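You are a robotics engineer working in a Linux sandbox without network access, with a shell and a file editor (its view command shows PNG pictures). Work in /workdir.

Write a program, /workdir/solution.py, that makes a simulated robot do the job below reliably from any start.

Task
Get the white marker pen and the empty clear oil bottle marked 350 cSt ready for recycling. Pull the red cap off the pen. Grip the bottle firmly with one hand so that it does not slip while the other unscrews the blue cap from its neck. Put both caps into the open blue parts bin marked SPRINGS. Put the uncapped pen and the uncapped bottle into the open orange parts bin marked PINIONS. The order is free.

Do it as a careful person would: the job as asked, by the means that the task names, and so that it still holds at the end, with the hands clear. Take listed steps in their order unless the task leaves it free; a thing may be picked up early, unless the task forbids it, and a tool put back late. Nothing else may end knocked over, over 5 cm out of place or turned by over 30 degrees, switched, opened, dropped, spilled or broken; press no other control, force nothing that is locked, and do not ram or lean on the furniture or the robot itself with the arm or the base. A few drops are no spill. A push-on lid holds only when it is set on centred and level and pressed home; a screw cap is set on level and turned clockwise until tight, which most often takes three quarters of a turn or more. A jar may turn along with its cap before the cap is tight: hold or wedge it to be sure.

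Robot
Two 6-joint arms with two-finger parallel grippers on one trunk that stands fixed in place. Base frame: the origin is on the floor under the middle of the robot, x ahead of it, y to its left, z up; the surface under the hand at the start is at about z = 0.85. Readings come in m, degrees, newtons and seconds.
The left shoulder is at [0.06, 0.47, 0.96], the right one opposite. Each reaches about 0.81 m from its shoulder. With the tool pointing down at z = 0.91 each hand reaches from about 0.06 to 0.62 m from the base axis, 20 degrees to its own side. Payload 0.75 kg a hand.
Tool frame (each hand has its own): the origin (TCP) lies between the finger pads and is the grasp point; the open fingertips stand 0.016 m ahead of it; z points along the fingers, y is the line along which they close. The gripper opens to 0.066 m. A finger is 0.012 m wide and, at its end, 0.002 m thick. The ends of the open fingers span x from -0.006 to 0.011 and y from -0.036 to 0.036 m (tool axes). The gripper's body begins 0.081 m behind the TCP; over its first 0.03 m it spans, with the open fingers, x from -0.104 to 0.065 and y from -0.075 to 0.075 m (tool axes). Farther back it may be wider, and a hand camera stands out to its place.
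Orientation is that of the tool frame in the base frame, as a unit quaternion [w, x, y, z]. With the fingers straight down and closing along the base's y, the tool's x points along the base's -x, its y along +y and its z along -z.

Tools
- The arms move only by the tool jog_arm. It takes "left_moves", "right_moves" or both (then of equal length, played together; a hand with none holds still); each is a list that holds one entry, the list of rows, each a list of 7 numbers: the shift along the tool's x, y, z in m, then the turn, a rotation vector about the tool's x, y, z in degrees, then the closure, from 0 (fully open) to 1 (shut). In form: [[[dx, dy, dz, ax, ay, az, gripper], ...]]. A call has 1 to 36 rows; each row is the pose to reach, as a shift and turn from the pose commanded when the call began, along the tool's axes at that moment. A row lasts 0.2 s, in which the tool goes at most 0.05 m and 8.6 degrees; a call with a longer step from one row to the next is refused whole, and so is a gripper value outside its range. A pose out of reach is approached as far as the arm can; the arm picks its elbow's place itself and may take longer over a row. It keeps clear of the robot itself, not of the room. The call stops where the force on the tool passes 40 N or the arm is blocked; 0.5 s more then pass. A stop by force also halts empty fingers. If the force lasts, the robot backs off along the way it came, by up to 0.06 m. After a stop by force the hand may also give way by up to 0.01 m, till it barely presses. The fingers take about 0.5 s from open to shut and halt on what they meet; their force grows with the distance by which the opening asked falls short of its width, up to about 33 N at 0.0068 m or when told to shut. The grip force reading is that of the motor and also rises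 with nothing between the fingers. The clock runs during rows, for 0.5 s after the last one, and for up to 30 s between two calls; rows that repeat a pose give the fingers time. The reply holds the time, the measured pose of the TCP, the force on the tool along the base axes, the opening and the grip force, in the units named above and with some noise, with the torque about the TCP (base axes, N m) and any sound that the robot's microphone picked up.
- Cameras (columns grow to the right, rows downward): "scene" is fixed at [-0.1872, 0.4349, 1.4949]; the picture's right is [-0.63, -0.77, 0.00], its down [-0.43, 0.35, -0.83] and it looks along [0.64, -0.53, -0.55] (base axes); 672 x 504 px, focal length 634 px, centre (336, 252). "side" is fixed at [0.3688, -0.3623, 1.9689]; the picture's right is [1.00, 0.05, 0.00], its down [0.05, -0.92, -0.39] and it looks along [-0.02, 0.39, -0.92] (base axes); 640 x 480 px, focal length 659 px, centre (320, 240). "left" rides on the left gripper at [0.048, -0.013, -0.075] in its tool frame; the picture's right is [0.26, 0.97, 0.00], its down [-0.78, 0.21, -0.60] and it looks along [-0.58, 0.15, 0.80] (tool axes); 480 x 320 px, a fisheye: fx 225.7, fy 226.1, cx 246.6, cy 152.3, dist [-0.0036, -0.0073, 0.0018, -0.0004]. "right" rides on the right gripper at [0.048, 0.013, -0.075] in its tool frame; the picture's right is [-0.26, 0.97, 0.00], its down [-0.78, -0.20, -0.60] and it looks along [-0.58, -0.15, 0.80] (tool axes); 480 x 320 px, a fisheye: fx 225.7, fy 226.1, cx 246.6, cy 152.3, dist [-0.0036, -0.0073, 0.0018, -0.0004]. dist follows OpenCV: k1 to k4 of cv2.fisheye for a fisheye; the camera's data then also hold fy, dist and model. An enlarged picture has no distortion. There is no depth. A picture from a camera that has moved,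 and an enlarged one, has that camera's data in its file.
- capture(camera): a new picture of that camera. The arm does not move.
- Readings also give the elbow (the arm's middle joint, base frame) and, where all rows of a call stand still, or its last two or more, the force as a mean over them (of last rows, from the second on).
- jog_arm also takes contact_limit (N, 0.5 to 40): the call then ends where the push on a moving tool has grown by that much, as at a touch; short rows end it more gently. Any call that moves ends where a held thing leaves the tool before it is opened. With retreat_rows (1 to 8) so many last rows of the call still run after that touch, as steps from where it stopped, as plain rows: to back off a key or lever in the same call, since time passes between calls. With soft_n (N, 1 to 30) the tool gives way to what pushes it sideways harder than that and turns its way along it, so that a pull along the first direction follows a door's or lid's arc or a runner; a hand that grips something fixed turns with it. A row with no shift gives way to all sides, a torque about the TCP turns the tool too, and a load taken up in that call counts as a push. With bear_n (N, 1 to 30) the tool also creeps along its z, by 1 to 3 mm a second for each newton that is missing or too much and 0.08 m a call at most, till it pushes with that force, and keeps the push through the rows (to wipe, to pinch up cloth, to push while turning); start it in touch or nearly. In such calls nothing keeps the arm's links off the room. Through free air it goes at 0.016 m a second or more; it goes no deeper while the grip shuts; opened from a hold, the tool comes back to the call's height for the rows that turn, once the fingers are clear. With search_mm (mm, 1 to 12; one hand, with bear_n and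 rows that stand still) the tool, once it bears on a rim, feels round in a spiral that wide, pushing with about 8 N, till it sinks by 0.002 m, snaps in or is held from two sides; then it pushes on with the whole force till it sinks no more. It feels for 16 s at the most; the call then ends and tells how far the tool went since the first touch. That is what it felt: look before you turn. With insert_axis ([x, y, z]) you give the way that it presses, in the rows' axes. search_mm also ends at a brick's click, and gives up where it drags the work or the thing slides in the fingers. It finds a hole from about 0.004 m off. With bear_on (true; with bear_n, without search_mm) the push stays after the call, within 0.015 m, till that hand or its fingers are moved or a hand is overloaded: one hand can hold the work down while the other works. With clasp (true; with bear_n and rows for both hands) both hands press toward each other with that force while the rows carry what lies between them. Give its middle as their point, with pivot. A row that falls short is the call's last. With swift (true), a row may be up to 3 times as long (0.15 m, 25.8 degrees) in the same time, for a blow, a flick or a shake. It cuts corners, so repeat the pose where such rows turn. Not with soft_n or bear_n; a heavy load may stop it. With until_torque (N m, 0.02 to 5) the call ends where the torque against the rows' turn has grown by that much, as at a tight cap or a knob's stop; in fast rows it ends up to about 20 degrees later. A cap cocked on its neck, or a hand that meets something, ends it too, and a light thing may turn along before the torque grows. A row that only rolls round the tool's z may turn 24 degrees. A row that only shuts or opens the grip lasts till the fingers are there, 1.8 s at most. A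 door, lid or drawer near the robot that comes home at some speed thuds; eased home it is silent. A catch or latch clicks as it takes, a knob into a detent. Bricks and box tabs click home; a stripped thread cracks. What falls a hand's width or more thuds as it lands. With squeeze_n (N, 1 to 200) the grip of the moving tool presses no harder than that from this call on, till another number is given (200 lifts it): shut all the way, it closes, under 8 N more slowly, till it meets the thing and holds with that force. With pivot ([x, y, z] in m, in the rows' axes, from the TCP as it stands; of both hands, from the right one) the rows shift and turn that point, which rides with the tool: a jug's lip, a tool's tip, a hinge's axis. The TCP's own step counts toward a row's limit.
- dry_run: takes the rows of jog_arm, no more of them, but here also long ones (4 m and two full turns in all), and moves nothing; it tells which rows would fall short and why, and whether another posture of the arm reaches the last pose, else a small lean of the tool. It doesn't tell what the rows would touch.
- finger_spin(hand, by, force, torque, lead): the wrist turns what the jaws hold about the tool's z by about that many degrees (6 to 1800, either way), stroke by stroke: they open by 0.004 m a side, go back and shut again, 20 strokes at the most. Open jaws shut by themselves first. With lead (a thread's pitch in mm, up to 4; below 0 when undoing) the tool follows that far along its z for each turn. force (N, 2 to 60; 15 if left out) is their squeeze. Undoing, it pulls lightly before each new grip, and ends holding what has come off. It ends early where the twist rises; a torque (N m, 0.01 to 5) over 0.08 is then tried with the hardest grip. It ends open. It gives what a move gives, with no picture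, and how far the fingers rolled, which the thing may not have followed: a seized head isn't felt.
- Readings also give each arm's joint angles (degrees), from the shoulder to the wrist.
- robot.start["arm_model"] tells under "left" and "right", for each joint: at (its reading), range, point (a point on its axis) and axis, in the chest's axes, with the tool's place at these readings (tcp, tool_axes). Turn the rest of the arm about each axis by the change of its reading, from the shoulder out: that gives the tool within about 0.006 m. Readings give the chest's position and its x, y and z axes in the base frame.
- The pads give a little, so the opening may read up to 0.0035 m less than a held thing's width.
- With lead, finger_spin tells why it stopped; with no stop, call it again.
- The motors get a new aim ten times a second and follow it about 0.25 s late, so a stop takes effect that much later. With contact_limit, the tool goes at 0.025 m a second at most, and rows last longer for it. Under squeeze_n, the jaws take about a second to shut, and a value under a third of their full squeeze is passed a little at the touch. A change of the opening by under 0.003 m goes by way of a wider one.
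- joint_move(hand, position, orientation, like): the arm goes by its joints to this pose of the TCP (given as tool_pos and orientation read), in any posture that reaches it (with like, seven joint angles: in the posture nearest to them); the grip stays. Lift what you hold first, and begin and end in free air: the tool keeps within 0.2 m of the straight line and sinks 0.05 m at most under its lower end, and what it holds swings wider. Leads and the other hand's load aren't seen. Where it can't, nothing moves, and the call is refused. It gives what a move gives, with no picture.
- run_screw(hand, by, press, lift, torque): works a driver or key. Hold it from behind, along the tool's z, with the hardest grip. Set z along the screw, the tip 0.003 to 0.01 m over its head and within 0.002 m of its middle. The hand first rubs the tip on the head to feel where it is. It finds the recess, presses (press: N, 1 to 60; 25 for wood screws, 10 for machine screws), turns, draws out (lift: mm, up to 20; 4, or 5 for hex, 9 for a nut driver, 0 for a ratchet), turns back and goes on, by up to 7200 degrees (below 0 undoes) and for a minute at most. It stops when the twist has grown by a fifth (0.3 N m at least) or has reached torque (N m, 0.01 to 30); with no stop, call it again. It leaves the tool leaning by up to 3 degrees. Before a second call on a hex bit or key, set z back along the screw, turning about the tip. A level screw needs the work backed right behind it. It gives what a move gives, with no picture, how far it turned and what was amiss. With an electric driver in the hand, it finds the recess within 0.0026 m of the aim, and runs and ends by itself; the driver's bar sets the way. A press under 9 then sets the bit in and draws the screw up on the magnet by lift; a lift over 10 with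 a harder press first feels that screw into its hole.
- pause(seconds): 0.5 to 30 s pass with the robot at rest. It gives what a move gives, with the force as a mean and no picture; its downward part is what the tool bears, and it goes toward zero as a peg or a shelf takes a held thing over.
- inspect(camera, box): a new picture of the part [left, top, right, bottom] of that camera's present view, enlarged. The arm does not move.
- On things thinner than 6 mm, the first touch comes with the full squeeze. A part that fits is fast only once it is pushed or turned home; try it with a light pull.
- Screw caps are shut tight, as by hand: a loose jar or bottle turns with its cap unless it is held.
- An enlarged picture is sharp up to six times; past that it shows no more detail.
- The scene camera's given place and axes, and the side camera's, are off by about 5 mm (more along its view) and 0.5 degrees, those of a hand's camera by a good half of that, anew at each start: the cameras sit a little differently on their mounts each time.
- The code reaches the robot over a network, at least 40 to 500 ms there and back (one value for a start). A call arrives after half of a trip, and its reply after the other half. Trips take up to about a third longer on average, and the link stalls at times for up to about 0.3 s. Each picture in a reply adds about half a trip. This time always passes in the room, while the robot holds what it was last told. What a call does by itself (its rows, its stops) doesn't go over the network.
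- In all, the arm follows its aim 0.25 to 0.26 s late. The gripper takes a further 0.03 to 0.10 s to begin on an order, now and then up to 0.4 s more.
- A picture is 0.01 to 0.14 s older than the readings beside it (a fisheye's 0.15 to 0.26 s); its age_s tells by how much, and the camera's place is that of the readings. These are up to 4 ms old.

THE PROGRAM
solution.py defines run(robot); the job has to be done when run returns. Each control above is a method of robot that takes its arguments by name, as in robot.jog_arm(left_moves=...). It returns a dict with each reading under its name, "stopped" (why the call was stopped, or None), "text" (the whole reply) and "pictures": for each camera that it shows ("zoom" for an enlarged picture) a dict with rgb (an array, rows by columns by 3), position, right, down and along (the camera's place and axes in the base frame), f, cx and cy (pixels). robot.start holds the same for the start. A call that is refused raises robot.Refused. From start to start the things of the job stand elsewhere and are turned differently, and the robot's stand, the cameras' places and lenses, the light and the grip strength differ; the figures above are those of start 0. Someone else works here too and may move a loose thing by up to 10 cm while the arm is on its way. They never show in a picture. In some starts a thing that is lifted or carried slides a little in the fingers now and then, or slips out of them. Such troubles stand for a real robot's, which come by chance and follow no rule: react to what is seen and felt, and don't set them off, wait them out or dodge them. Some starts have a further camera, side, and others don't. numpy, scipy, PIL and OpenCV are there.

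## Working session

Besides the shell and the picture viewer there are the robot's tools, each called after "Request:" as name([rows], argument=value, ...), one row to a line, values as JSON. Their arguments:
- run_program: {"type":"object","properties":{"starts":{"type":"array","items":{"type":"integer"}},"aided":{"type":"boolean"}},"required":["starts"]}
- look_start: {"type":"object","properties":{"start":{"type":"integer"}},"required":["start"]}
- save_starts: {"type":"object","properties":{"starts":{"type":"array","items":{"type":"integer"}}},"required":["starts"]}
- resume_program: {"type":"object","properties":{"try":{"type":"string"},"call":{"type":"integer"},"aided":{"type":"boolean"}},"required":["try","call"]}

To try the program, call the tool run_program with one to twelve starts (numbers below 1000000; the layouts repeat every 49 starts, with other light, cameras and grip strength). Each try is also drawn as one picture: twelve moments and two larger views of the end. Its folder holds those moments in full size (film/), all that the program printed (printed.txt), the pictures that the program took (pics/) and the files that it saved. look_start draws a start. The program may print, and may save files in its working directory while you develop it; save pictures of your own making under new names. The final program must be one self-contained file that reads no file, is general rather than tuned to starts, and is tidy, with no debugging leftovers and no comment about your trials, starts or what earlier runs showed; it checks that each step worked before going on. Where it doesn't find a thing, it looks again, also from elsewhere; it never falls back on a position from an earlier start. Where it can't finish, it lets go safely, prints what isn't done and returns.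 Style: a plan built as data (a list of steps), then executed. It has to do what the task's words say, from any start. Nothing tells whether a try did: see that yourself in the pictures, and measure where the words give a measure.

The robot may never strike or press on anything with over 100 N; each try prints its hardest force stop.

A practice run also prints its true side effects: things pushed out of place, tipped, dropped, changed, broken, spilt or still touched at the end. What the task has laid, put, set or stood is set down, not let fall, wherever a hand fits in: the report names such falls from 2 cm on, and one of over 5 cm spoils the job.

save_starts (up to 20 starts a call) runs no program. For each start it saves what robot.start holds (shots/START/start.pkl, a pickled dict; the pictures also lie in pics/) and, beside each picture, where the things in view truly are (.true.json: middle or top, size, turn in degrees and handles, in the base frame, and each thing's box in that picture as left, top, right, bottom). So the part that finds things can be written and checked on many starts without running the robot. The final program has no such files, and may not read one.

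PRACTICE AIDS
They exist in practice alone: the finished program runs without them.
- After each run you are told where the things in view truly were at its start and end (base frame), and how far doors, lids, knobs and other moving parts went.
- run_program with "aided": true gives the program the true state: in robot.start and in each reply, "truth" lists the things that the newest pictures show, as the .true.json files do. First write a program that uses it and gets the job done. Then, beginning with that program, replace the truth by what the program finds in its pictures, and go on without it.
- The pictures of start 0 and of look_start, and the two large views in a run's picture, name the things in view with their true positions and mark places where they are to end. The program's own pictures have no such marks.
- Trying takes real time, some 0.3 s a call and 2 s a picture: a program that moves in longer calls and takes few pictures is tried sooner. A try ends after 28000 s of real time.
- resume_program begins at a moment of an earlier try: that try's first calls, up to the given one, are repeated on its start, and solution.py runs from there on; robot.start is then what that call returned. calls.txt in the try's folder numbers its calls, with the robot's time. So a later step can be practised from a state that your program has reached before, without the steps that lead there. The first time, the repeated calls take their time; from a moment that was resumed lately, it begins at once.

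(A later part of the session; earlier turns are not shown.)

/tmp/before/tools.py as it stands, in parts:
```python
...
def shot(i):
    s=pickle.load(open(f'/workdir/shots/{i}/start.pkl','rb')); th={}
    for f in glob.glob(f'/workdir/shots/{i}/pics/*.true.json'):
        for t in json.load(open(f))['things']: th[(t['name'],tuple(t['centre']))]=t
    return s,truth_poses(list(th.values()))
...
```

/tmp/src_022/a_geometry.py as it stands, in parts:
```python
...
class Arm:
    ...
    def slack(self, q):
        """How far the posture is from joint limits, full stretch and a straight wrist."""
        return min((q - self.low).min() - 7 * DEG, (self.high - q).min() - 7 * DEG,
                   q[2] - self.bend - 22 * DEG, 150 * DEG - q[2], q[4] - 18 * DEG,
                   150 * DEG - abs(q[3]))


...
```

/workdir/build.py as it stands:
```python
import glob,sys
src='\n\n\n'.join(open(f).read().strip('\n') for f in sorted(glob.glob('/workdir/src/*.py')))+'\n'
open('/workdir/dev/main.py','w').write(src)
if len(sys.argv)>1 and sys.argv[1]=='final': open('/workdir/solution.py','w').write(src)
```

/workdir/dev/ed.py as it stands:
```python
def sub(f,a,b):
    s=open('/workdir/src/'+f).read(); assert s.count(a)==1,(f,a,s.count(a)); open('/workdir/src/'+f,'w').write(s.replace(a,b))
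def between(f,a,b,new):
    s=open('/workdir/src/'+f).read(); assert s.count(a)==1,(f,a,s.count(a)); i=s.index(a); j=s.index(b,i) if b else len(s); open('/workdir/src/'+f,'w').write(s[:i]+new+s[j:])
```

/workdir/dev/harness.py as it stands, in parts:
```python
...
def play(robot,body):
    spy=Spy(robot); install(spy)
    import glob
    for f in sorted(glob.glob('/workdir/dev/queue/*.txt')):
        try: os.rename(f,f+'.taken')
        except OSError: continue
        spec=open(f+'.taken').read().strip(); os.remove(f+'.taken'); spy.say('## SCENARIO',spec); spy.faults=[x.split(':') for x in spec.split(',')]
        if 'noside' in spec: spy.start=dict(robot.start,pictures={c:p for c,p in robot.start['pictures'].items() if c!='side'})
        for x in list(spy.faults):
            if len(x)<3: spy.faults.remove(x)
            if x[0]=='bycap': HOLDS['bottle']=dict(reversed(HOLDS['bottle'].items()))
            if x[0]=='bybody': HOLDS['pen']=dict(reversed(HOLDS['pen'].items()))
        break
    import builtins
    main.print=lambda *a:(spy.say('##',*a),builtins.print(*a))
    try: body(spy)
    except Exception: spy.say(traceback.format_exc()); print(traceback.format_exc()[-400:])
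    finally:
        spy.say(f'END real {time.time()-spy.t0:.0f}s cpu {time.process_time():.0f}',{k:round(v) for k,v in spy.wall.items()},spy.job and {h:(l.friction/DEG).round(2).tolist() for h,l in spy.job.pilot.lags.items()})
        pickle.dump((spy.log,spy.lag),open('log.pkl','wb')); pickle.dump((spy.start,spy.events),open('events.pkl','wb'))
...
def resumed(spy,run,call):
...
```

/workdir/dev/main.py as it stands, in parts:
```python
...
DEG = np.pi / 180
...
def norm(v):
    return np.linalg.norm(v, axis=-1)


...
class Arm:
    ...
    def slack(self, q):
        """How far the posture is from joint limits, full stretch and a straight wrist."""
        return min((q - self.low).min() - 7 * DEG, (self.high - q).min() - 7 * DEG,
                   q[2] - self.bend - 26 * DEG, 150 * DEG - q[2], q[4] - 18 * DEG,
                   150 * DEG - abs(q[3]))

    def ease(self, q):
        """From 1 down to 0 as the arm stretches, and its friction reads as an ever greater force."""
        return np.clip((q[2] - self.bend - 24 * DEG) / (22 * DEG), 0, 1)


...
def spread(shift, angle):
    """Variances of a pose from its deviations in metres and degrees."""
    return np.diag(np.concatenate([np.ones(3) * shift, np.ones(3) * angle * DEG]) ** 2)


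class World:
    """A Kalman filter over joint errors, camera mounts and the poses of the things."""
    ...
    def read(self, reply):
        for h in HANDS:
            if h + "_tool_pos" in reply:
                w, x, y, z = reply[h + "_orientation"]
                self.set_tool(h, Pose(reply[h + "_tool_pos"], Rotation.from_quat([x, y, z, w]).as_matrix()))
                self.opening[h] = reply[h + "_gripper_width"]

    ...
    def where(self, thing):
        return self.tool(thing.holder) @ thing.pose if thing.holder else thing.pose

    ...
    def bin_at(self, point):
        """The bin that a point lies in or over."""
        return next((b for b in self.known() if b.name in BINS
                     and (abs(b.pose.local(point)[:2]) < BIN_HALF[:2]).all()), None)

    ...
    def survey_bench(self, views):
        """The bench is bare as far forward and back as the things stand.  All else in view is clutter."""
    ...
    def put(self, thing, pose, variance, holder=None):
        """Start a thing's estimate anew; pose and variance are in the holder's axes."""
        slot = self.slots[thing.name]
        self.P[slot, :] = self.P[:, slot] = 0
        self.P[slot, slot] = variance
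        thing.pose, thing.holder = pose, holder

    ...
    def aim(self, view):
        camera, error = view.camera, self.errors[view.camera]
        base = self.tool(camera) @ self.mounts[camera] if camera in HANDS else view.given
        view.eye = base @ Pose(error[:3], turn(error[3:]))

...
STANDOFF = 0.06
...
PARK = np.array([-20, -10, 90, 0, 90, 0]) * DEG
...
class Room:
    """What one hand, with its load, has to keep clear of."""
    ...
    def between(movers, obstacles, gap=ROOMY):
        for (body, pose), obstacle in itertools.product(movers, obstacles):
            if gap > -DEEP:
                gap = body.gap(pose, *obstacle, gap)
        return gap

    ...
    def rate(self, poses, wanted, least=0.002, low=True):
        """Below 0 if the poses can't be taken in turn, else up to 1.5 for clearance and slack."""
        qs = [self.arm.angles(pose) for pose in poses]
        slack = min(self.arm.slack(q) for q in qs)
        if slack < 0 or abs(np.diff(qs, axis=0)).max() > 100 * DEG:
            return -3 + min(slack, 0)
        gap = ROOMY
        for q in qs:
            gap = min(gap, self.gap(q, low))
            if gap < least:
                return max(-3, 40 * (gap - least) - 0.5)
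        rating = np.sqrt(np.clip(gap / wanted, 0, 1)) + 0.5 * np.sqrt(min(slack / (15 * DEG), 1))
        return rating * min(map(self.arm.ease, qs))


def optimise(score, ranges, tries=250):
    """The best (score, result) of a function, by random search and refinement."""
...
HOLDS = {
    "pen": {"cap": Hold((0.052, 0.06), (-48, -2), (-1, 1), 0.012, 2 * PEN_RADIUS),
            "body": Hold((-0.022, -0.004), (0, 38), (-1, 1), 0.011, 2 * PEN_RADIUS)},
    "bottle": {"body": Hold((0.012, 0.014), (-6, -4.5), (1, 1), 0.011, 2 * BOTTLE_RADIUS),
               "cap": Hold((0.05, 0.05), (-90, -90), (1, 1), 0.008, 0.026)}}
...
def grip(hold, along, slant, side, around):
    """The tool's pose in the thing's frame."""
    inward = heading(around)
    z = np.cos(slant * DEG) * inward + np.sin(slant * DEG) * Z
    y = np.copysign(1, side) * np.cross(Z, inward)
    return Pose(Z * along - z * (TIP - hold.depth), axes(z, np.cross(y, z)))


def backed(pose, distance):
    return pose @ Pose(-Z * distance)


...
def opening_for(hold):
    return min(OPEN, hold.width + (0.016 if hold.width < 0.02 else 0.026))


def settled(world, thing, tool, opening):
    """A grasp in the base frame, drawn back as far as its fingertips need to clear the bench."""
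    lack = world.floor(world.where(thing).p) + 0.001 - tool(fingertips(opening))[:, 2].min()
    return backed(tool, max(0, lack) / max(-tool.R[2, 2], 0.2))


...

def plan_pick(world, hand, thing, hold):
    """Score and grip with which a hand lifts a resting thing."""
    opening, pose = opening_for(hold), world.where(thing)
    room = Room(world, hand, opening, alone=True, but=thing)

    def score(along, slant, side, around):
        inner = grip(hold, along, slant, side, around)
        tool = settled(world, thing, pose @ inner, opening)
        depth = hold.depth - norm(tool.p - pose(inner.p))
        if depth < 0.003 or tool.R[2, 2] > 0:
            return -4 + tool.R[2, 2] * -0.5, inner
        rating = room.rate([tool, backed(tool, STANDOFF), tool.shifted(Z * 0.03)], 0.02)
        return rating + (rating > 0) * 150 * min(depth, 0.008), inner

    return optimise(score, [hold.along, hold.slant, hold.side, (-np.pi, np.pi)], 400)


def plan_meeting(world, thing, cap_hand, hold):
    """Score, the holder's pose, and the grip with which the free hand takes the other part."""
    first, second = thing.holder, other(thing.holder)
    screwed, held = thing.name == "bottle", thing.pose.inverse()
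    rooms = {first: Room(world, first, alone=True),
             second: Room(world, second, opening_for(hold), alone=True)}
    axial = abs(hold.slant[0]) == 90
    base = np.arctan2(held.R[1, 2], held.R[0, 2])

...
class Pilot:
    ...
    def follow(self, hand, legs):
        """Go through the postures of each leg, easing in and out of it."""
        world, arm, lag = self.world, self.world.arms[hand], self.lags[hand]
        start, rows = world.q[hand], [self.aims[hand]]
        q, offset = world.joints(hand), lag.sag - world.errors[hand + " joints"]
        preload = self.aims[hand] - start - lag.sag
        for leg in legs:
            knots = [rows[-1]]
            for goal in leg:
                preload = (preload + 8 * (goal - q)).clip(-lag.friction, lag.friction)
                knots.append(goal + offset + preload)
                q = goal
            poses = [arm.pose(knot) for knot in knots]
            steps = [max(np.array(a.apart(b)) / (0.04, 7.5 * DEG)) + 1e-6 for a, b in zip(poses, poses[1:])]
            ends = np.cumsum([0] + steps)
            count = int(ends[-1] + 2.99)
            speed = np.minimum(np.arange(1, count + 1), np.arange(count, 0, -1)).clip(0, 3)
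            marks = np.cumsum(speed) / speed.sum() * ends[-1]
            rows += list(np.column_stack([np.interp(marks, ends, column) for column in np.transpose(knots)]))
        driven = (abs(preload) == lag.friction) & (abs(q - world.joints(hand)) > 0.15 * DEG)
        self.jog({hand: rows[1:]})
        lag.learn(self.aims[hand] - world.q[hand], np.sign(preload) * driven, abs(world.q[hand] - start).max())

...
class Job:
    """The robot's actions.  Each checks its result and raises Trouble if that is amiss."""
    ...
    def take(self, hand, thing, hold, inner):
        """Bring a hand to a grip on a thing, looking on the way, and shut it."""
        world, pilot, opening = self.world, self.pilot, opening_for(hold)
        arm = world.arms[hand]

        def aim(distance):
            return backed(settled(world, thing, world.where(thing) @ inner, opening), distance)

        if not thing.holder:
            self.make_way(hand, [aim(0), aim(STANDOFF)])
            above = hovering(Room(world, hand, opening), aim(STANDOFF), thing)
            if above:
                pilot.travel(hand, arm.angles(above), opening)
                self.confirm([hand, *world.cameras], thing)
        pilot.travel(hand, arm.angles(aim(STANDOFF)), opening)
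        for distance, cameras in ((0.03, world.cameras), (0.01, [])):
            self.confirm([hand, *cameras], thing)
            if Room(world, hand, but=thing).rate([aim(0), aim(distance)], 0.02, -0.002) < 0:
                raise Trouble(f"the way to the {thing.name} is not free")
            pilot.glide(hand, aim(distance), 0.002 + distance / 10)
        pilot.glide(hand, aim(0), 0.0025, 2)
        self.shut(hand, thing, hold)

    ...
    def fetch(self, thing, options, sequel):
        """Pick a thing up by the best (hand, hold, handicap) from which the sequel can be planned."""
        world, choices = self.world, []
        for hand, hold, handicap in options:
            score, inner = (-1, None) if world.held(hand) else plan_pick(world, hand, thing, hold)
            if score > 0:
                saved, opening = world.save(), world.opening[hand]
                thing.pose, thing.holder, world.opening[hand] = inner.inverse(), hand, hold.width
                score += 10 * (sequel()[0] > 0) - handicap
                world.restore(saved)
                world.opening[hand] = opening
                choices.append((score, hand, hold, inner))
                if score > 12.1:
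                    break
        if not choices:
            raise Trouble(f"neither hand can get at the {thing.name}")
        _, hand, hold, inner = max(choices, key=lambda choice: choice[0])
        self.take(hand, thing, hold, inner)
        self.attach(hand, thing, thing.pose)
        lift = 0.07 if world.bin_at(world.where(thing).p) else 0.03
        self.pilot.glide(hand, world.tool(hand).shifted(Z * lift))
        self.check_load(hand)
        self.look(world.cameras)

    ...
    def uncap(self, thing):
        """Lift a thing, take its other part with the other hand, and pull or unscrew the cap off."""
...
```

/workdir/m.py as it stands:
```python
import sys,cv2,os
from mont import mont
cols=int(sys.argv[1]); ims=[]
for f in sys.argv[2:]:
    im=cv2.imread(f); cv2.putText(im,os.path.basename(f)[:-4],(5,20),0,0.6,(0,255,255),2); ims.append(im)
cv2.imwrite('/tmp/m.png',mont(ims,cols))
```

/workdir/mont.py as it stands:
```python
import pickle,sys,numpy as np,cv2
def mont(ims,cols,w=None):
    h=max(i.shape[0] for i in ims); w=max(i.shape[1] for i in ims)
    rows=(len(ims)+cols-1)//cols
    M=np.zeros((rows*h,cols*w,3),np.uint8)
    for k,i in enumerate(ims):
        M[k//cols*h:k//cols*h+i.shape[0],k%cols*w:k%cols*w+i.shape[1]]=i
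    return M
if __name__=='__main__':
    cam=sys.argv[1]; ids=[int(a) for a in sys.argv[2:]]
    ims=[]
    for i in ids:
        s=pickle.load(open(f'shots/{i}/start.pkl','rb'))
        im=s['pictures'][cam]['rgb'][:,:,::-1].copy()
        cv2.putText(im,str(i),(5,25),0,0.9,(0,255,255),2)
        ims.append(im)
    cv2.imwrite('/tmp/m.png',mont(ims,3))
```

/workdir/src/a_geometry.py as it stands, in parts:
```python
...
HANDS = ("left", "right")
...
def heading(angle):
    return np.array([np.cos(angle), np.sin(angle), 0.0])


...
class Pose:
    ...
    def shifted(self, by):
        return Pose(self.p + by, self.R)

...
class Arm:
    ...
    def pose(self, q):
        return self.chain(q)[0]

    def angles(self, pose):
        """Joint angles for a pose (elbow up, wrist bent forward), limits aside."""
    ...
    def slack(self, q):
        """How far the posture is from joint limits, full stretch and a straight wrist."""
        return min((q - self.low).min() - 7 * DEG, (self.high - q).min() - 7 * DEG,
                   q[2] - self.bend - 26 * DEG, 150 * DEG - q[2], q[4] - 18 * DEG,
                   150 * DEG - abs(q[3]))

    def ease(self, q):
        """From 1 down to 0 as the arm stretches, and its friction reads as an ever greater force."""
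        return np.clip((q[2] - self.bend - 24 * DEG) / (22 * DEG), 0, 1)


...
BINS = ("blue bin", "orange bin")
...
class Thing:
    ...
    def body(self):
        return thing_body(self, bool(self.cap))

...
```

```bash
cd /workdir/dev && export OMP_NUM_THREADS=1 && pgrep -af t25; (timeout 570 python3 t25.py $(seq 26 37) > /tmp/p_a.txt 2>&1 &) ; timeout 570 python3 t25.py $(seq 38 48) > /tmp/p_b.txt 2>&1; sleep 30; cat /tmp/p_a.txt /tmp/p_b.txt
```

```text
26 | pen rcap f72 g21 m3.4 f65 r8.3 f93 r8.1 f69 | bottle lbod f103 g12 m2.8 f69 r8.3 f87 r7.9 f88
27 | pen rcap f76 g26 m3.3 f67 r8.4 f95 r8.2 f56 | bottle lbod f117 g12 m2.7 f83 r8.2 f103 r7.9 f66
28 | pen rcap f54 g20 m3.3 f70 r8.3 f64 r8.2 f115 | bottle lbod f75 g9 m2.8 f65 r8.3 f48 r7.9 f81
29 | pen rcap f77 g11 m3.3 f76 r8.3 f66 r8.4 f86 | bottle lbod f114 g12 m2.8 f64 r8.3 f79 r7.9 f62
30 | pen rcap f48 g9 m3.3 f72 r8.4 f85 r8.4 f90 | bottle lbod f80 g7 m2.8 f69 r8.4 f86 r7.9 f76
31 | pen rcap f60 g19 m3.3 f69 r8.3 f45 r8.2 f68 | bottle lbod f110 g12 m2.7 f67 r8.3 f58 r7.9 f61
32 | pen rcap f82 g20 m3.3 f67 r8.3 f107 r8.0 f64 | bottle lbod f117 g12 m2.8 f67 r8.2 f103 r7.7 f58
33 | pen rcap f61 g20 m3.3 f69 r8.3 f71 r8.2 f66 | bottle lbod f96 g11 m2.8 f67 r8.4 f60 r7.9 f89
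34 | pen rcap f51 g34 m3.3 f68 r8.4 f64 r8.3 f67 | bottle lbod f113 g12 m2.8 f68 r8.0 f57 r7.9 f91
35 | pen rcap f53 g22 m3.3 f71 r8.4 f81 r8.1 f99 | bottle lbod f117 g12 m2.8 f68 r8.2 f72 r7.9 f56
36 | pen rcap f66 g7 m3.3 f66 r8.2 f53 r8.4 f81 | bottle lbod f69 g11 m2.7 f64 r8.3 f74 r7.9 f60
37 | pen rcap f64 g38 m3.3 f75 r8.4 f96 r8.2 f90 | bottle lbod f108 g12 m2.8 f79 r8.4 f87 r7.9 f74
38 | pen rcap f77 g7 m3.3 f78 r8.3 f53 r8.2 f90 | bottle lbod f117 g12 m2.7 f70 r8.3 f75 r7.8 f88
39 | pen rcap f47 g4 m3.3 f69 r8.4 f74 r8.2 f110 | bottle lbod f82 g12 m2.8 f69 r8.2 f74 r7.8 f92
40 | pen rcap f64 g20 m3.2 f78 r8.4 f88 r8.2 f87 | bottle lbod f115 g12 m2.8 f64 r8.3 f95 r7.9 f46
41 | pen rcap f88 g5 m3.3 f71 r8.3 f75 r8.4 f77 | bottle lbod f100 g12 m2.8 f77 r8.4 f81 r7.9 f82
42 | pen rcap f52 g36 m3.2 f68 r8.4 f49 r8.0 f117 | bottle lbod f86 g8 m2.8 f65 r8.1 f49 r7.9 f92
43 | pen rcap f66 g15 m3.3 f66 r8.3 f44 r8.3 f67 | bottle lbod f117 g12 m2.7 f65 r8.2 f48 r7.9 f55
44 | pen rcap f64 g19 m3.3 f69 r8.2 f55 r8.3 f103 | bottle lbod f105 g12 m2.8 f79 r8.1 f49 r7.9 f101
45 | pen rcap f60 g25 m3.3 f74 r8.4 f81 r8.2 f74 | bottle lbod f114 g12 m2.8 f68 r8.4 f83 r7.9 f69
46 | pen rcap f69 g21 m3.3 f66 r8.4 f62 r8.1 f82 | bottle lbod f114 g12 m2.8 f66 r8.3 f73 r7.9 f64
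47 | pen rcap f84 g30 m3.3 f64 r8.3 f84 r8.3 f62 | bottle lbod f98 g12 m2.7 f63 r8.4 f81 r7.9 f76
48 | pen rcap f81 g16 m3.2 f78 r8.3 f96 r8.2 f47 | bottle lbod f115 g12 m2.7 f63 r8.4 f88 r7.8 f54
```

```bash
cd /workdir && python3 - <<'EOF'
import sys; sys.path.insert(0,'dev')
from tools import *
import cv2
ims=[]
for i in (6,16,24,20):
    s,T=shot(i); print(i,{n:((p.p*1000).round().tolist(),round(np.arctan2(p.R[1,0],p.R[0,0])/DEG)) for n,p in T.items()})
    im=s['pictures']['side']['rgb'][:,:,::-1]; cv2.imwrite(f'/tmp/l{i}.png',im)
EOF
python3 m.py 2 /tmp/l6.png /tmp/l16.png /tmp/l24.png /tmp/l20.png; ls runs | grep -E 'start(6|16|24|20|69|220)$'
```

```text
6 {'blue bin': ([397.0, -125.0, 875.0], -80), 'orange bin': ([389.0, 38.0, 875.0], 83), 'pen': ([510.0, -59.0, 858.0], 0), 'bottle': ([445.0, 246.0, 905.0], 0)}
16 {'blue bin': ([358.0, -124.0, 875.0], -88), 'orange bin': ([360.0, 202.0, 875.0], -115), 'pen': ([460.0, -59.0, 858.0], 0), 'bottle': ([482.0, 102.0, 905.0], 0)}
24 {'blue bin': ([348.0, -192.0, 875.0], -119), 'orange bin': ([298.0, 116.0, 875.0], 135), 'pen': ([460.0, -109.0, 858.0], 0), 'bottle': ([431.0, 272.0, 905.0], 0)}
20 {'blue bin': ([417.0, -93.0, 875.0], 10), 'orange bin': ([446.0, 102.0, 875.0], -115), 'pen': ([510.0, -59.0, 858.0], 0), 'bottle': ([506.0, 286.0, 905.0], 0)}
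019_start16
019_start6
020_start220
020_start69
023_start20
023_start24
```

View /tmp/m.png

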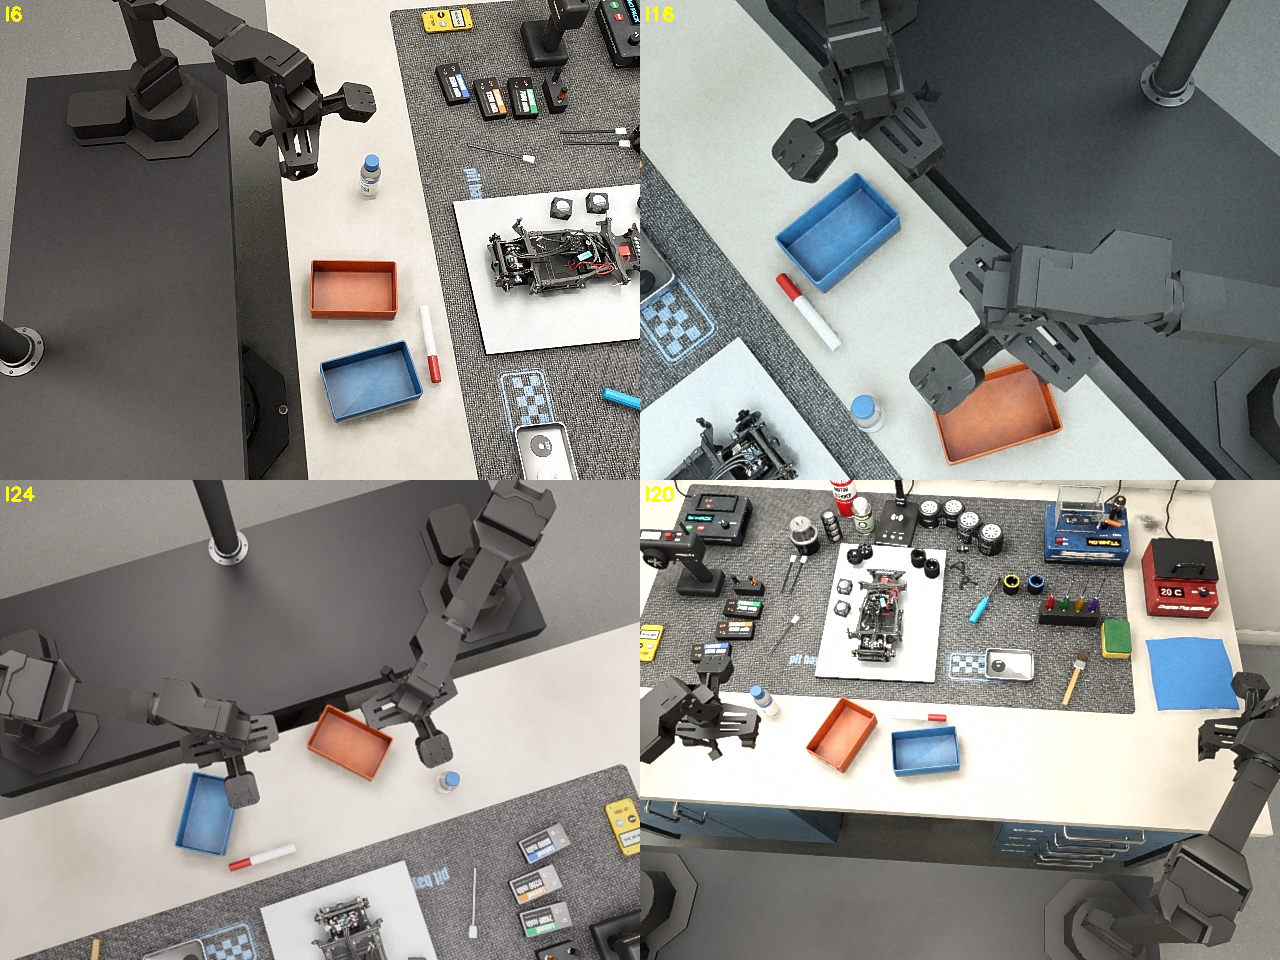

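```bash
cd /workdir/dev && export OMP_NUM_THREADS=1 && cat > /tmp/e3.py <<'EOF'
import sys; sys.path.insert(0,'/workdir/dev')
from ed import *
sub('a_geometry.py','q[2] - self.bend - 26 * DEG','q[2] - self.bend - 22 * DEG')
sub('a_geometry.py','(q[2] - self.bend - 24 * DEG) / (22 * DEG)','(q[2] - self.bend - 21 * DEG) / (25 * DEG)')
EOF
python3 /tmp/e3.py; python3 ../build.py
cat > t26.py <<'EOF'
from tools import *
def setup(i):
    s,T=shot(i); w=World(s)
    for n,p in T.items(): w.put(w.things[n],p,spread(.0005,.3)); w.things[n].lost=False
    w.survey_bench([])
    for h in HANDS: w.q[h]=PARK.copy()
    return w
def gap(w,a,b): a,b=w.things[a],w.things[b]; return a.body().gap(a.pose,b.body(),b.pose,.2)
if sys.argv[1]=='gaps':
    G=np.array([[gap(w,'pen','blue bin'),gap(w,'pen','orange bin'),gap(w,'bottle','orange bin'),gap(w,'blue bin','orange bin'),gap(w,'bottle','pen')] for w in map(setup,range(49))])
    print((np.sort(G,axis=0)[:8]*1000).round().T); sys.exit()
rng=np.random.default_rng(int(sys.argv[1])); name=sys.argv[2]
for k in range(int(sys.argv[3])):
    while True:
        i=rng.integers(49); w=setup(i); b=w.things[rng.choice(BINS)]; p0=b.pose; ok=False
        for _ in range(60):
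            b.pose=p0.shifted(heading(rng.uniform(0,7))*rng.uniform(.03,.1))
            gs=[gap(w,b.name,n) for n in ('pen','bottle',*BINS) if n!=b.name]
            if min(gs)>.008 and gap(w,b.name,name)<.022 and b.pose.p[0]<w.things['pen'].pose.p[0]+.02 and not w.bin_at(w.things['pen'].pose.p) and not w.bin_at(w.things['bottle'].pose.p): ok=True; break
        if ok: break
    t=w.things[name]; o=f'{i:2d} {b.name[:3]} gap {gap(w,b.name,name)*1000:.0f} pen {(w.things["pen"].pose.p[:2]*100).round()}'
    for part,hold in HOLDS[name].items():
        for h in HANDS:
            sc,g=plan_pick(w,h,t,hold); o+=f' | {h[0]}{part[:3]} {sc:5.2f}'
            if sc>0: o+=f' f{(w.arms[h].angles(t.pose@g)[2]-w.arms[h].bend)/DEG:.0f}'
    print(o,flush=True)
EOF
python3 t26.py gaps; (timeout 400 python3 t26.py 1 bottle 20 > /tmp/s2.txt 2>&1 &); timeout 400 python3 t26.py 0 pen 40; sleep 20; cat /tmp/s2.txt
```

```text
[[11. 18. 18. 19. 23. 24. 24. 26.]
 [21. 34. 35. 38. 43. 45. 48. 48.]
 [20. 20. 21. 27. 30. 32. 33. 33.]
 [15. 15. 32. 36. 37. 39. 43. 46.]
 [56. 70. 71. 76. 81. 83. 84. 89.]]
11 blu gap 10 pen [46. -6.] | lcap -3.38 | rcap  2.45 f77 | lbod  1.35 f39 | rbod -0.78
 6 blu gap 8 pen [51. -6.] | lcap -3.38 | rcap  1.90 f48 | lbod  1.13 f25 | rbod  0.49 f28
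48 blu gap 11 pen [ 46. -11.] | lcap -3.38 | rcap -0.54 | lbod  1.28 f27 | rbod  2.14 f51
24 blu gap 20 pen [ 46. -11.] | lcap -3.38 | rcap  2.08 f64 | lbod  1.64 f41 | rbod  2.48 f52
39 blu gap 14 pen [46. -6.] | lcap -3.38 | rcap -0.64 | lbod -0.50 | rbod -0.59
29 blu gap 15 pen [46. -6.] | lcap -3.38 | rcap  1.12 f47 | lbod -0.81 | rbod -0.65
33 blu gap 11 pen [51. -6.] | lcap -3.38 | rcap  2.66 f58 | lbod -0.91 | rbod -3.04
31 blu gap 8 pen [51. -6.] | lcap -3.38 | rcap -0.64 | lbod  1.44 f37 | rbod  0.62 f29
39 blu gap 18 pen [46. -6.] | lcap -3.38 | rcap  1.69 f78 | lbod -0.81 | rbod -0.74
 0 blu gap 20 pen [51. -6.] | lcap -3.38 | rcap -0.64 | lbod -0.53 | rbod -0.63
13 ora gap 17 pen [ 46. -11.] | lcap -3.38 | rcap  2.63 f78 | lbod -0.98 | rbod  2.43 f53
15 ora gap 10 pen [ 46. -16.] | lcap -3.38 | rcap  2.61 f86 | lbod -3.38 | rbod  2.62 f60
14 ora gap 12 pen [ 51. -11.] | lcap -3.38 | rcap  1.90 f52 | lbod -3.38 | rbod  1.55 f44
23 blu gap 19 pen [46. -1.] | lcap -3.38 | rcap  2.41 f72 | lbod -0.60 | rbod -3.38
 3 blu gap 20 pen [46. -6.] | lcap -3.38 | rcap  1.28 f47 | lbod  1.37 f42 | rbod  1.48 f43
25 blu gap 19 pen [51. -6.] | lcap -3.38 | rcap  2.49 f62 | lbod  1.15 f30 | rbod -3.38
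 9 blu gap 17 pen [46. -1.] | lcap -3.38 | rcap  2.70 f71 | lbod  0.70 f28 | rbod -3.38
 0 ora gap 20 pen [51. -6.] | lcap -3.38 | rcap  2.63 f56 | lbod -0.73 | rbod  0.55 f28
 8 blu gap 15 pen [46. -6.] | lcap -3.38 | rcap  2.61 f54 | lbod -0.66 | rbod -0.67
21 blu gap 21 pen [ 46. -11.] | lcap -3.38 | rcap  2.70 f86 | lbod -3.38 | rbod  1.90 f49
 1 blu gap 10 pen [46. -1.] | lcap -3.38 | rcap  2.22 f71 | lbod  2.49 f48 | rbod -3.05
 5 ora gap 20 pen [51. -6.] | lcap -3.38 | rcap  2.64 f57 | lbod -0.93 | rbod -3.02
44 blu gap 10 pen [46. -1.] | lcap -3.38 | rcap  2.22 f69 | lbod -0.64 | rbod -3.18
46 blu gap 20 pen [46. -6.] | lcap -3.38 | rcap  2.56 f72 | lbod  1.05 f37 | rbod -0.85
13 blu gap 12 pen [ 46. -11.] | lcap -3.38 | rcap -0.60 | lbod  0.73 f27 | rbod  2.20 f51
13 blu gap 19 pen [ 46. -11.] | lcap -3.38 | rcap  1.49 f56 | lbod  0.95 f28 | rbod  2.37 f52
 4 ora gap 19 pen [46. -1.] | lcap -3.38 | rcap  2.39 f68 | lbod  2.48 f48 | rbod -3.38
13 blu gap 9 pen [ 46. -11.] | lcap -3.38 | rcap -0.62 | lbod -0.59 | rbod  2.14 f51
39 blu gap 13 pen [46. -6.] | lcap -3.38 | rcap  2.47 f70 | lbod -0.79 | rbod -0.71
46 blu gap 20 pen [46. -6.] | lcap -3.38 | rcap  1.69 f77 | lbod  1.48 f46 | rbod  1.91 f48
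43 ora gap 19 pen [51. -6.] | lcap -3.38 | rcap  2.64 f61 | lbod -0.74 | rbod -3.14
 7 blu gap 20 pen [46. -1.] | lcap -3.38 | rcap  2.38 f74 | lbod  1.96 f48 | rbod -3.38
17 blu gap 16 pen [51. -6.] | lcap -3.38 | rcap  2.63 f62 | lbod -0.60 | rbod -3.38
29 blu gap 10 pen [46. -6.] | lcap -3.38 | rcap -0.59 | lbod -0.65 | rbod -0.66
16 blu gap 14 pen [46. -6.] | lcap -3.38 | rcap  2.33 f53 | lbod -0.73 | rbod  1.73 f45
 9 blu gap 22 pen [46. -1.] | lcap -3.38 | rcap  2.70 f70 | lbod  1.28 f35 | rbod -3.38
 7 ora gap 13 pen [46. -1.] | lcap -3.38 | rcap  2.66 f72 | lbod  1.17 f43 | rbod -3.10
36 blu gap 18 pen [51. -6.] | lcap -3.38 | rcap  1.49 f45 | lbod -1.06 | rbod  0.59 f28
43 ora gap 11 pen [51. -6.] | lcap -3.38 | rcap  2.64 f62 | lbod -0.77 | rbod -3.09
40 ora gap 14 pen [ 46. -11.] | lcap -3.38 | rcap  2.56 f67 | lbod -0.90 | rbod  2.32 f52
23 ora gap 16 pen [46. -1.] | lbod -0.50 | rbod -0.52 | lcap  2.70 f69 | rcap -3.38
41 ora gap 21 pen [ 46. -11.] | lbod  2.49 f114 | rbod -3.13 | lcap  2.70 f70 | rcap -3.38
14 ora gap 15 pen [ 51. -11.] | lbod  2.28 f70 | rbod -0.58 | lcap -3.38 | rcap -3.38
37 ora gap 18 pen [46. -6.] | lbod  2.23 f91 | rbod -0.59 | lcap  2.50 f54 | rcap -3.38
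34 ora gap 21 pen [46. -6.] | lbod  2.49 f116 | rbod -3.38 | lcap  2.70 f90 | rcap -3.38
22 ora gap 18 pen [46. -1.] | lbod  2.24 f90 | rbod -3.13 | lcap  2.70 f79 | rcap -3.38
 2 ora gap 20 pen [46. -6.] | lbod  2.34 f68 | rbod  2.35 f66 | lcap  1.40 f41 | rcap -3.38
14 ora gap 21 pen [ 51. -11.] | lbod  2.32 f71 | rbod -0.58 | lcap -3.38 | rcap -3.38
23 ora gap 10 pen [46. -1.] | lbod  2.16 f88 | rbod -0.55 | lcap  2.70 f69 | rcap -3.38
22 ora gap 9 pen [46. -1.] | lbod  2.48 f100 | rbod -3.13 | lcap  2.70 f79 | rcap -3.38
45 ora gap 20 pen [46. -6.] | lbod  2.49 f110 | rbod -3.38 | lcap  2.70 f72 | rcap -3.38
 9 ora gap 16 pen [46. -1.] | lbod  2.49 f97 | rbod -3.38 | lcap  2.70 f76 | rcap -3.38
10 ora gap 20 pen [46. -6.] | lbod  2.19 f85 | rbod  2.24 f61 | lcap  2.70 f58 | rcap -3.38
15 ora gap 12 pen [ 46. -16.] | lbod  2.48 f91 | rbod -0.58 | lcap  2.58 f55 | rcap -3.38
 2 ora gap 10 pen [46. -6.] | lbod  2.18 f87 | rbod -0.50 | lcap  1.40 f41 | rcap -3.38
22 ora gap 13 pen [46. -1.] | lbod  2.11 f98 | rbod -3.13 | lcap  2.70 f79 | rcap -3.38
48 ora gap 15 pen [ 46. -11.] | lbod  2.49 f115 | rbod -0.59 | lcap  2.70 f72 | rcap -3.38
 3 ora gap 17 pen [46. -6.] | lbod  2.25 f92 | rbod  1.57 f40 | lcap  2.32 f52 | rcap -3.38
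38 ora gap 19 pen [46. -6.] | lbod  2.49 f112 | rbod -3.38 | lcap  2.70 f80 | rcap -3.38
 0 ora gap 21 pen [51. -6.] | lbod  2.41 f80 | rbod -3.38 | lcap  2.70 f64 | rcap -3.38
```

```bash
cd /workdir/dev && export OMP_NUM_THREADS=1 && cat > /tmp/e4.py <<'EOF'
import sys; sys.path.insert(0,'/workdir/dev')
from ed import *
between('e_plan.py','def plan_pick(','def plan_meeting(','''def plan_pick(world, hand, thing, hold):
    """Score and grip with which a hand lifts a resting thing.  A grip that brushes a neighbour scores little."""
    opening, pose = opening_for(hold), world.where(thing)
    room = Room(world, hand, opening, alone=True, but=thing)

    def score(least, along, slant, side, around):
        inner = grip(hold, along, slant, side, around)
        tool = settled(world, thing, pose @ inner, opening)
        depth = hold.depth - norm(tool.p - pose(inner.p))
        if depth < 0.003 or tool.R[2, 2] > 0:
            return -4 + tool.R[2, 2] * -0.5, inner
        rating = room.rate([tool, backed(tool, STANDOFF), tool.shifted(Z * 0.03)], 0.02, least)
        return rating + (rating > 0) * 150 * min(depth, 0.008), inner

    ranges = [hold.along, hold.slant, hold.side, (-np.pi, np.pi)]
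    best, inner = optimise(functools.partial(score, 0.002), ranges, 400)
    if -0.7 < best < 0:
        best, inner = optimise(functools.partial(score, -0.002), ranges, 400)
        best *= 0.1
    return best, inner


''')
sub('e_plan.py','rating = np.sqrt(np.clip(gap / wanted, 0, 1)) + 0.5','rating = np.sqrt(min((gap - least) / (wanted - least), 1)) + 0.5')
sub('g_job.py','rate([aim(0), aim(distance)], 0.02, -0.002) < 0','rate([aim(0), aim(distance)], 0.02, -0.0045) < 0')
EOF
python3 /tmp/e4.py; python3 ../build.py; awk 'length>115{print FILENAME": "FNR": "length}' main.py
python3 - <<'EOF'
s=open('/workdir/dev/harness.py').read()
s=s.replace("""            if x[0]=='bybody':""","""            if x[0] in('swappen','swapbottle'):
                def swapped(j,thing,options,sequel,f=Job.fetch,n=x[0][4:]):
                    return f(j,thing,[(h,o,-1.5 if k>=1 and thing.name==n and thing.cap else k) for h,o,k in sorted(options,key=lambda e:-e[2]*(thing.name==n and bool(thing.cap)))],sequel)
                Job.fetch=swapped
            if x[0]=='bybody':""")
open('/workdir/dev/harness.py','w').write(s)
EOF
(timeout 500 python3 t25.py 6 16 20 24 14 2 39 41 > /tmp/p_a.txt 2>&1 &); timeout 300 python3 t26.py 0 pen 40 | awk '{ok=0; for(i=1;i<=NF;i++) if($i ~ /^f[0-9]/) ok=1; if(!ok || $0 ~ / 0\.[012][0-9] f/) print}'; sleep 75; cat /tmp/p_a.txt; cat q.sh
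```

```text
48 blu gap 11 pen [ 46. -11.] | lcap -3.38 | rcap  0.14 f58 | lbod  1.32 f28 | rbod  2.12 f51
39 blu gap 14 pen [46. -6.] | lcap -3.38 | rcap -0.05 | lbod -0.87 | rbod -0.34
31 blu gap 8 pen [51. -6.] | lcap -3.38 | rcap  0.08 f34 | lbod  1.23 f34 | rbod  0.53 f28
 0 blu gap 20 pen [51. -6.] | lcap -3.38 | rcap  0.09 f38 | lbod  0.53 f26 | rbod -3.38
23 blu gap 19 pen [46. -1.] | lcap -3.38 | rcap  2.33 f64 | lbod  0.10 f37 | rbod -3.38
44 blu gap 10 pen [46. -1.] | lcap -3.38 | rcap  2.23 f73 | lbod  0.07 f35 | rbod -3.38
46 blu gap 20 pen [46. -6.] | lcap -3.38 | rcap  2.52 f74 | lbod  0.11 f40 | rbod -0.85
13 blu gap 12 pen [ 46. -11.] | lcap -3.38 | rcap  0.14 f60 | lbod  0.12 f26 | rbod  2.14 f51
13 blu gap 9 pen [ 46. -11.] | lcap -3.38 | rcap  0.15 f57 | lbod  0.12 f26 | rbod  2.09 f50
29 blu gap 10 pen [46. -6.] | lcap -3.38 | rcap  0.11 f51 | lbod -0.05 | rbod -0.05
 6 | pen lbod f27 g2 m3.3 f68 r8.4 f73 r7.9 f67 | bottle lbod f114 g12 m2.8 f77 r8.2 f71 r7.8 f50
16 | pen lbod f32 g4 m3.3 f65 r8.2 f67 r8.5 f76 | bottle lbod f46 g8 m2.9 f69 r8.4 f74 r7.8 f75
20 | pen rcap f36 g2 m3.3 f64 r8.4 f63 r8.0 f82 | bottle lbod f110 g12 m2.7 f64 r8.2 f57 r7.7 f66
24 | pen rcap f49 g3 m3.2 f75 r8.5 f84 r7.9 f66 | bottle lbod f116 g12 m2.8 f66 r8.3 f88 r7.8 f80
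#!/bin/bash
rm -f /workdir/dev/queue/*; i=10; for s in "$@"; do echo "$s" > /workdir/dev/queue/$i.txt; i=$((i+1)); done
```

```bash
cd /workdir/dev && export OMP_NUM_THREADS=1 && cat /tmp/p_a.txt | tail -4; cat > /tmp/e5.py <<'EOF'
import sys; sys.path.insert(0,'/workdir/dev')
from ed import *
sub('e_plan.py','functools.partial(score, -0.002)','functools.partial(score, -0.003)')
sub('e_plan.py','''        rating = np.sqrt(min((gap - least) / (wanted - least), 1)) + 0.5 * np.sqrt(min(slack / (15 * DEG), 1))
        return rating * min(map(self.arm.ease, qs))
''','''        return (np.sqrt(min((gap - least) / (wanted - least), 1)) + 0.5 * np.sqrt(min(slack / (15 * DEG), 1))
                + 0.8 * min(map(self.arm.ease, qs)))
''')
sub('e_plan.py','else up to 1.5 for clearance and slack.','else up to 2.3 for clearance, slack and ease.')
sub('g_job.py','if score > 12.1:','if score > 12.9:')
sub('f_motion.py','''            ends = np.cumsum([0] + steps)
''','''            paces = [max(arm.ease(knot) ** 2, 0.1) for knot in knots[1:]]
            ends = np.cumsum([0, *np.divide(steps, paces)])
''')
sub('f_motion.py','"""Go through the postures of each leg, easing in and out of it."""','"""Go through the postures of each leg, easing in and out of it, and slowly with a stretched arm."""')
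EOF
python3 /tmp/e5.py; python3 ../build.py; awk 'length>115{print FILENAME": "FNR": "length}' main.py
cat > ../solution.py <<'EOF'
import os
for k in ('OMP_NUM_THREADS','OPENBLAS_NUM_THREADS'): os.environ[k]='1'
import sys; sys.path.insert(0,'/workdir/dev')
import harness
from harness import *
def body(spy):
    job=resumed(spy,'027_start888002',16)
    job.uncap(job.world.things['pen'])
def run(robot): harness.play(robot,body)
EOF
```

```text
20 | pen rcap f36 g2 m3.3 f64 r8.4 f63 r8.0 f82 | bottle lbod f110 g12 m2.7 f64 r8.2 f57 r7.7 f66
24 | pen rcap f49 g3 m3.2 f75 r8.5 f84 r7.9 f66 | bottle lbod f116 g12 m2.8 f66 r8.3 f88 r7.8 f80
14 | pen rcap f46 g5 m3.2 f67 r8.4 f54 r8.1 f78 | bottle lbod f90 g12 m2.8 f68 r8.2 f65 r7.8 f47
 2 | pen rcap f76 g4 m3.3 f68 r8.3 f82 r8.2 f109 | bottle lbod f56 g9 m2.8 f67 r8.4 f82 r7.8 f79
```

Request:
resume_program(try="027_start888002", call=16, aided=true)

```text
start 888002: the program ran to its end; ended at 53 s after 3 calls; force stops 1, the hardest at 40 N; side effects: marker is still touched; picture: runs/028_start888002/film.png
truly, at the start (base frame, m): marker pen middle [0.46, -0.109, 0.858], turned 0.0 degrees; marker cap middle [0.46, -0.162, 0.859], turned 0.0 degrees; parts bin middle [0.348, -0.192, 0.875], turned -119.0 degrees; parts bin middle [0.298, 0.116, 0.875], turned 135.0 degrees; damper oil bottle middle [0.431, 0.272, 0.905], turned -50.0 degrees; oil bottle cap middle [0.431, 0.272, 0.955], turned -50.0 degrees; wheel hub middle [0.599, -0.046, 0.904], turned to 0.0 degrees (shut 0.0, open 360.0); rear axle middle [0.599, -0.008, 0.904], turned to 0.0 degrees (shut 0.0, open 360.0); pinion gear middle [0.621, -0.033, 0.907], turned to -0.0 degrees (shut 0.0, open 360.0)
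truly, at the end (base frame, m): marker pen middle [0.458, -0.109, 0.881], turned 0.0 degrees; marker cap middle [0.458, -0.163, 0.88], turned 0.0 degrees; parts bin middle [0.348, -0.192, 0.875], turned -119.0 degrees; parts bin middle [0.298, 0.116, 0.875], turned 135.0 degrees; damper oil bottle middle [0.431, 0.272, 0.905], turned -50.0 degrees; oil bottle cap middle [0.431, 0.272, 0.955], turned -50.0 degrees; wheel hub middle [0.599, -0.046, 0.904], turned to 0.0 degrees (shut 0.0, open 360.0); rear axle middle [0.599, -0.008, 0.904], turned to 0.0 degrees (shut 0.0, open 360.0); pinion gear middle [0.621, -0.033, 0.907], turned to -0.0 degrees (shut 0.0, open 360.0); car stand middle [0.69, 0.006, 0.877], turned -90.0 degrees; model car chassis middle [0.723, 0.0, 0.918], turned -90.0 degrees; spur gear middle [0.61, -0.304, 0.859], turned -90.0 degrees; minus battery lead middle [0.701, 0.019, 0.903]; plus battery lead middle [0.703, 0.028, 0.914]; parts tray middle [0.61, -0.33, 0.863], turned -90.0 degrees; spur gear middle [0.61, -0.354, 0.859], turned -90.0 degrees
truly, parts that move: wheel hub turns from 0 (shut) to 360 (open) degrees: 0 at the start, 0 to 0 on the way, 0 at the end; rear axle turns from 0 (shut) to 360 (open) degrees: 0 at the start, 0 to 0 on the way, 0 at the end; pinion gear turns from 0 (shut) to 360 (open) degrees: -0 at the start, -0 to -0 on the way, -0 at the end; tie rod turns from -15 (shut) to 15 (open) degrees: 0 at the start, 0 to 0 on the way, 0 at the end
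n rows}; jog(p,rows,**k)
                                                                ~~~^^^^^^^^^^^^
  File "/workdir/dev/main.py", line 1369, in jog
    raise Trouble(f"a move was stopped: {stopped}")
main.Trouble: a move was stopped: stopped in row 4 (left hand): the force on the tool passed its limit at 40 N (the readings are from after the stop); the commanded pose is now the measured one
```

```bash
cd /workdir/dev && export OMP_NUM_THREADS=1 && head -8 ../runs/028_start888002/log.txt | cut -c1-200; python3 - <<'EOF'
from harness import *
np.set_printoptions(precision=1,suppress=True,linewidth=170)
s=pickle.load(open('/workdir/shots/0/start.pkl','rb')); w=World(s)
log,lag=pickle.load(open('/workdir/runs/028_start888002/log.pkl','rb'))
for n,k,r,st in log:
    if n=='jog_arm': print(np.array(k['left_moves'][0])[:10]*[1000,1000,1000,1,1,1,1]); print(r['text'][:900])
log,lag=pickle.load(open('/workdir/runs/027_start888002/log.pkl','rb'))
for i,(n,k,r,st) in enumerate(log[:32]):
    if n=='jog_arm' and 'left_moves' in k: print(i+1,st[-2:],r['left_joint angles'],r['left_ft_force'],r['left_ft_torque'],bool(r['stopped']))
for l in lag[:12]:
    if l[1]=='left': print(l[0],'aim',l[4][-1]/DEG,'q',l[5]/DEG)
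EOF
```

```text
   seen orange bin,pen,blue bin,bottle err pen[-11  -4  -1] err bottle[-10   2   0]
17 uncap>locate>look scene 
   TRUE bin at [ 348 -192  875] -119.0
   TRUE bin at [298 116 875] 135.0
   TRUE bottle at [431 272 905] -50.0 0
   seen orange bin,pen,blue bin,bottle err pen[-11  -3  -2] err bottle[-10   2   0]
18 uncap>locate>look side 
   seen orange bin,pen,blue bin,bottle err pen[-11  -4  -2] err bottle[-10   2   0]
[[ -0.    0.4  -1.2   0.1  -0.    0.2   1. ]
 [  1.1   0.3  -3.4   0.2   0.1   0.4   1. ]
 [  3.6  -0.3  -6.3   0.4   0.3   0.5   1. ]
 [  6.1  -1.   -9.3   0.6   0.6   0.6   1. ]
 [  8.5  -1.6 -12.3   0.8   0.8   0.7   1. ]
 [ 11.   -2.3 -15.3   1.    1.    0.8   1. ]
 [ 13.5  -2.9 -18.2   1.1   1.2   0.9   1. ]
 [ 15.9  -3.5 -21.2   1.3   1.5   1.    1. ]
 [ 18.4  -4.2 -24.1   1.5   1.7   1.1   1. ]
 [ 21.   -5.1 -27.    1.8   2.    1.2   1. ]]
clock: 52.3
left_tool_pos: [0.4538, -0.0982, 0.8798]
left_orientation: [-0.19, -0.64, 0.7, -0.254]
left_ft_force: [15.9, -18.9, 1.6]
left_ft_torque: [0.39, 0.21, -0.12]
left_gripper_width: 0.0155
left_grasp_force: 32.6
left_joint angles: [49.6, 60.2, 0.0, 33.3, 24.1, 57.2, 126.5]
left_elbow: [0.2479, 0.249, 1.058]
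right_tool_pos: [0.3854, -0.5919, 1.1155]
right_orientation: [0.101, 0.16, 0.982, 0.022]
right_ft_force: [-5.9, 4.6, -7.1]
right_ft_torque: [-0.17, -0.32, -0.05]
right_gripper_width: 0.066
right_grasp_force: 0.0
right_joint angles: [-23.6, -8.6, 0.0, 89.9, 5.3, 88.1, -4.8]
right_elbow: [0.0731, -0.476, 1.266]
left joints allow a turn about the tool's z of: [300.0, -40.0]
chest position: [0.0001, -0.0, 0.9599]
chest axes: [[1.0, 0.0, 0.0], [0.0, 1.0, 0.0], [0.0, 0.0, 1.0]]
stops so far: 1, the hardest at 40 N
stopped in row 4 (left hand): the force on the tool passed its limit a
4 ['take', 'travel'] [46.6, 48.9, 0.0, 52.2, 26.8, 52.0, 120.1] [-17.9, 20.0, -0.4] [0.2, 0.35, -0.22] False
8 ['take', 'glide'] [48.7, 54.3, 0.0, 45.0, 25.9, 52.3, 122.6] [-21.7, 25.1, 0.2] [-0.07, -0.13, 0.09] False
10 ['take', 'glide'] [49.1, 58.5, 0.0, 39.8, 26.1, 52.9, 123.5] [-24.0, 26.8, -0.4] [-0.3, -0.19, 0.15] False
11 ['take', 'glide'] [49.3, 60.5, 0.0, 37.3, 26.0, 52.9, 123.8] [-23.4, 26.9, 0.4] [-0.24, -0.1, 0.11] False
12 ['shut', 'jaws'] [49.5, 60.6, 0.0, 37.0, 25.4, 53.0, 124.2] [-21.3, 26.4, 0.8] [-0.28, -0.08, 0.07] False
13 ['fetch', 'glide'] [49.6, 60.5, 0.0, 32.8, 23.9, 57.4, 126.7] [-8.1, 11.0, -7.6] [-0.29, -0.19, 0.08] False
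17 ['uncap', 'travel'] [49.6, 57.5, 0.0, 33.4, 24.2, 57.1, 126.4] [0.8, -0.7, 4.8] [0.09, 0.21, -0.07] True
18 ['recover', 'jaws'] [49.6, 57.9, 0.0, 33.4, 24.2, 57.1, 126.4] [-8.2, 10.4, 1.1] [-0.05, 0.06, 0.01] False
19 ['withdraw', 'glide'] [49.0, 55.5, 0.0, 38.2, 25.0, 56.2, 124.8] [-23.2, 26.7, -2.9] [-0.24, -0.13, 0.15] True
22 ['uncap', 'travel'] [49.2, 53.2, 0.0, 38.6, 24.8, 55.7, 125.0] [-2.9, 3.8, 2.5] [-0.08, 0.05, 0.03] True
23 ['recover', 'jaws'] [49.2, 53.2, 0.0, 38.6, 24.8, 55.7, 125.0] [-4.1, 4.7, 3.0] [-0.06, 0.03, -0.01] False
26 ['uncap', 'travel'] [49.2, 51.9, 0.0, 39.3, 24.9, 55.5, 124.6] [-22.8, 26.3, -6.0] [-0.32, -0.17, 0.13] True
27 ['recover', 'jaws'] [49.2, 52.1, 0.0, 39.2, 24.9, 55.6, 124.6] [-21.9, 23.4, -4.7] [-0.3, -0.18, 0.12] False
30 ['uncap', 'travel'] [48.6, 22.5, 0.0, 86.0, 27.4, 52.9, 88.8] [13.4, -15.2, -1.4] [-0.26, -0.17, 0.22] False
31 ['uncap', 'glide'] [48.6, 22.4, 0.0, 86.2, 27.0, 53.2, 89.4] [-7.0, 7.7, -3.7] [-0.32, -0.23, 0.17] False
4 aim [ 46.8  49.1  51.8  27.1  51.4 120.2] q [ 46.6  48.8  52.3  26.8  51.8 120.1]
8 aim [ 48.7  54.4  44.8  26.4  52.  122.3] q [ 48.7  54.3  45.   26.   52.3 122.5]
10 aim [ 49.2  58.3  40.   26.6  52.4 123.1] q [ 49.1  58.6  39.6  26.   53.  123.7]
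11 aim [ 49.6  60.5  37.4  25.9  52.5 123.7] q [ 49.3  60.5  37.3  25.9  53.  124. ]
12 aim [ 49.6  60.5  37.4  25.9  52.5 123.7] q [ 49.5  60.7  36.7  25.4  53.3 124.3]
13 aim [ 49.6  58.2  33.   24.1  57.  126.6] q [ 49.6  60.4  33.   24.   57.3 126.6]
18 aim [ 49.6  57.5  33.3  24.2  57.2 126.5] q [ 49.6  58.   33.2  24.1  57.2 126.5]
23 aim [ 49.2  53.2  38.5  24.8  55.8 125. ] q [ 49.2  53.2  38.5  24.6  55.8 125.2]
27 aim [ 49.3  51.8  39.5  24.9  55.4 124.6] q [ 49.3  52.   39.4  24.9  55.5 124.7]
30 aim [48.5 20.5 86.6 27.1 53.4 88.8] q [48.6 22.5 86.  27.3 52.9 88.9]
31 aim [48.4 22.3 85.6 26.9 54.  89.5] q [48.7 22.3 86.3 26.9 53.1 89.6]
```

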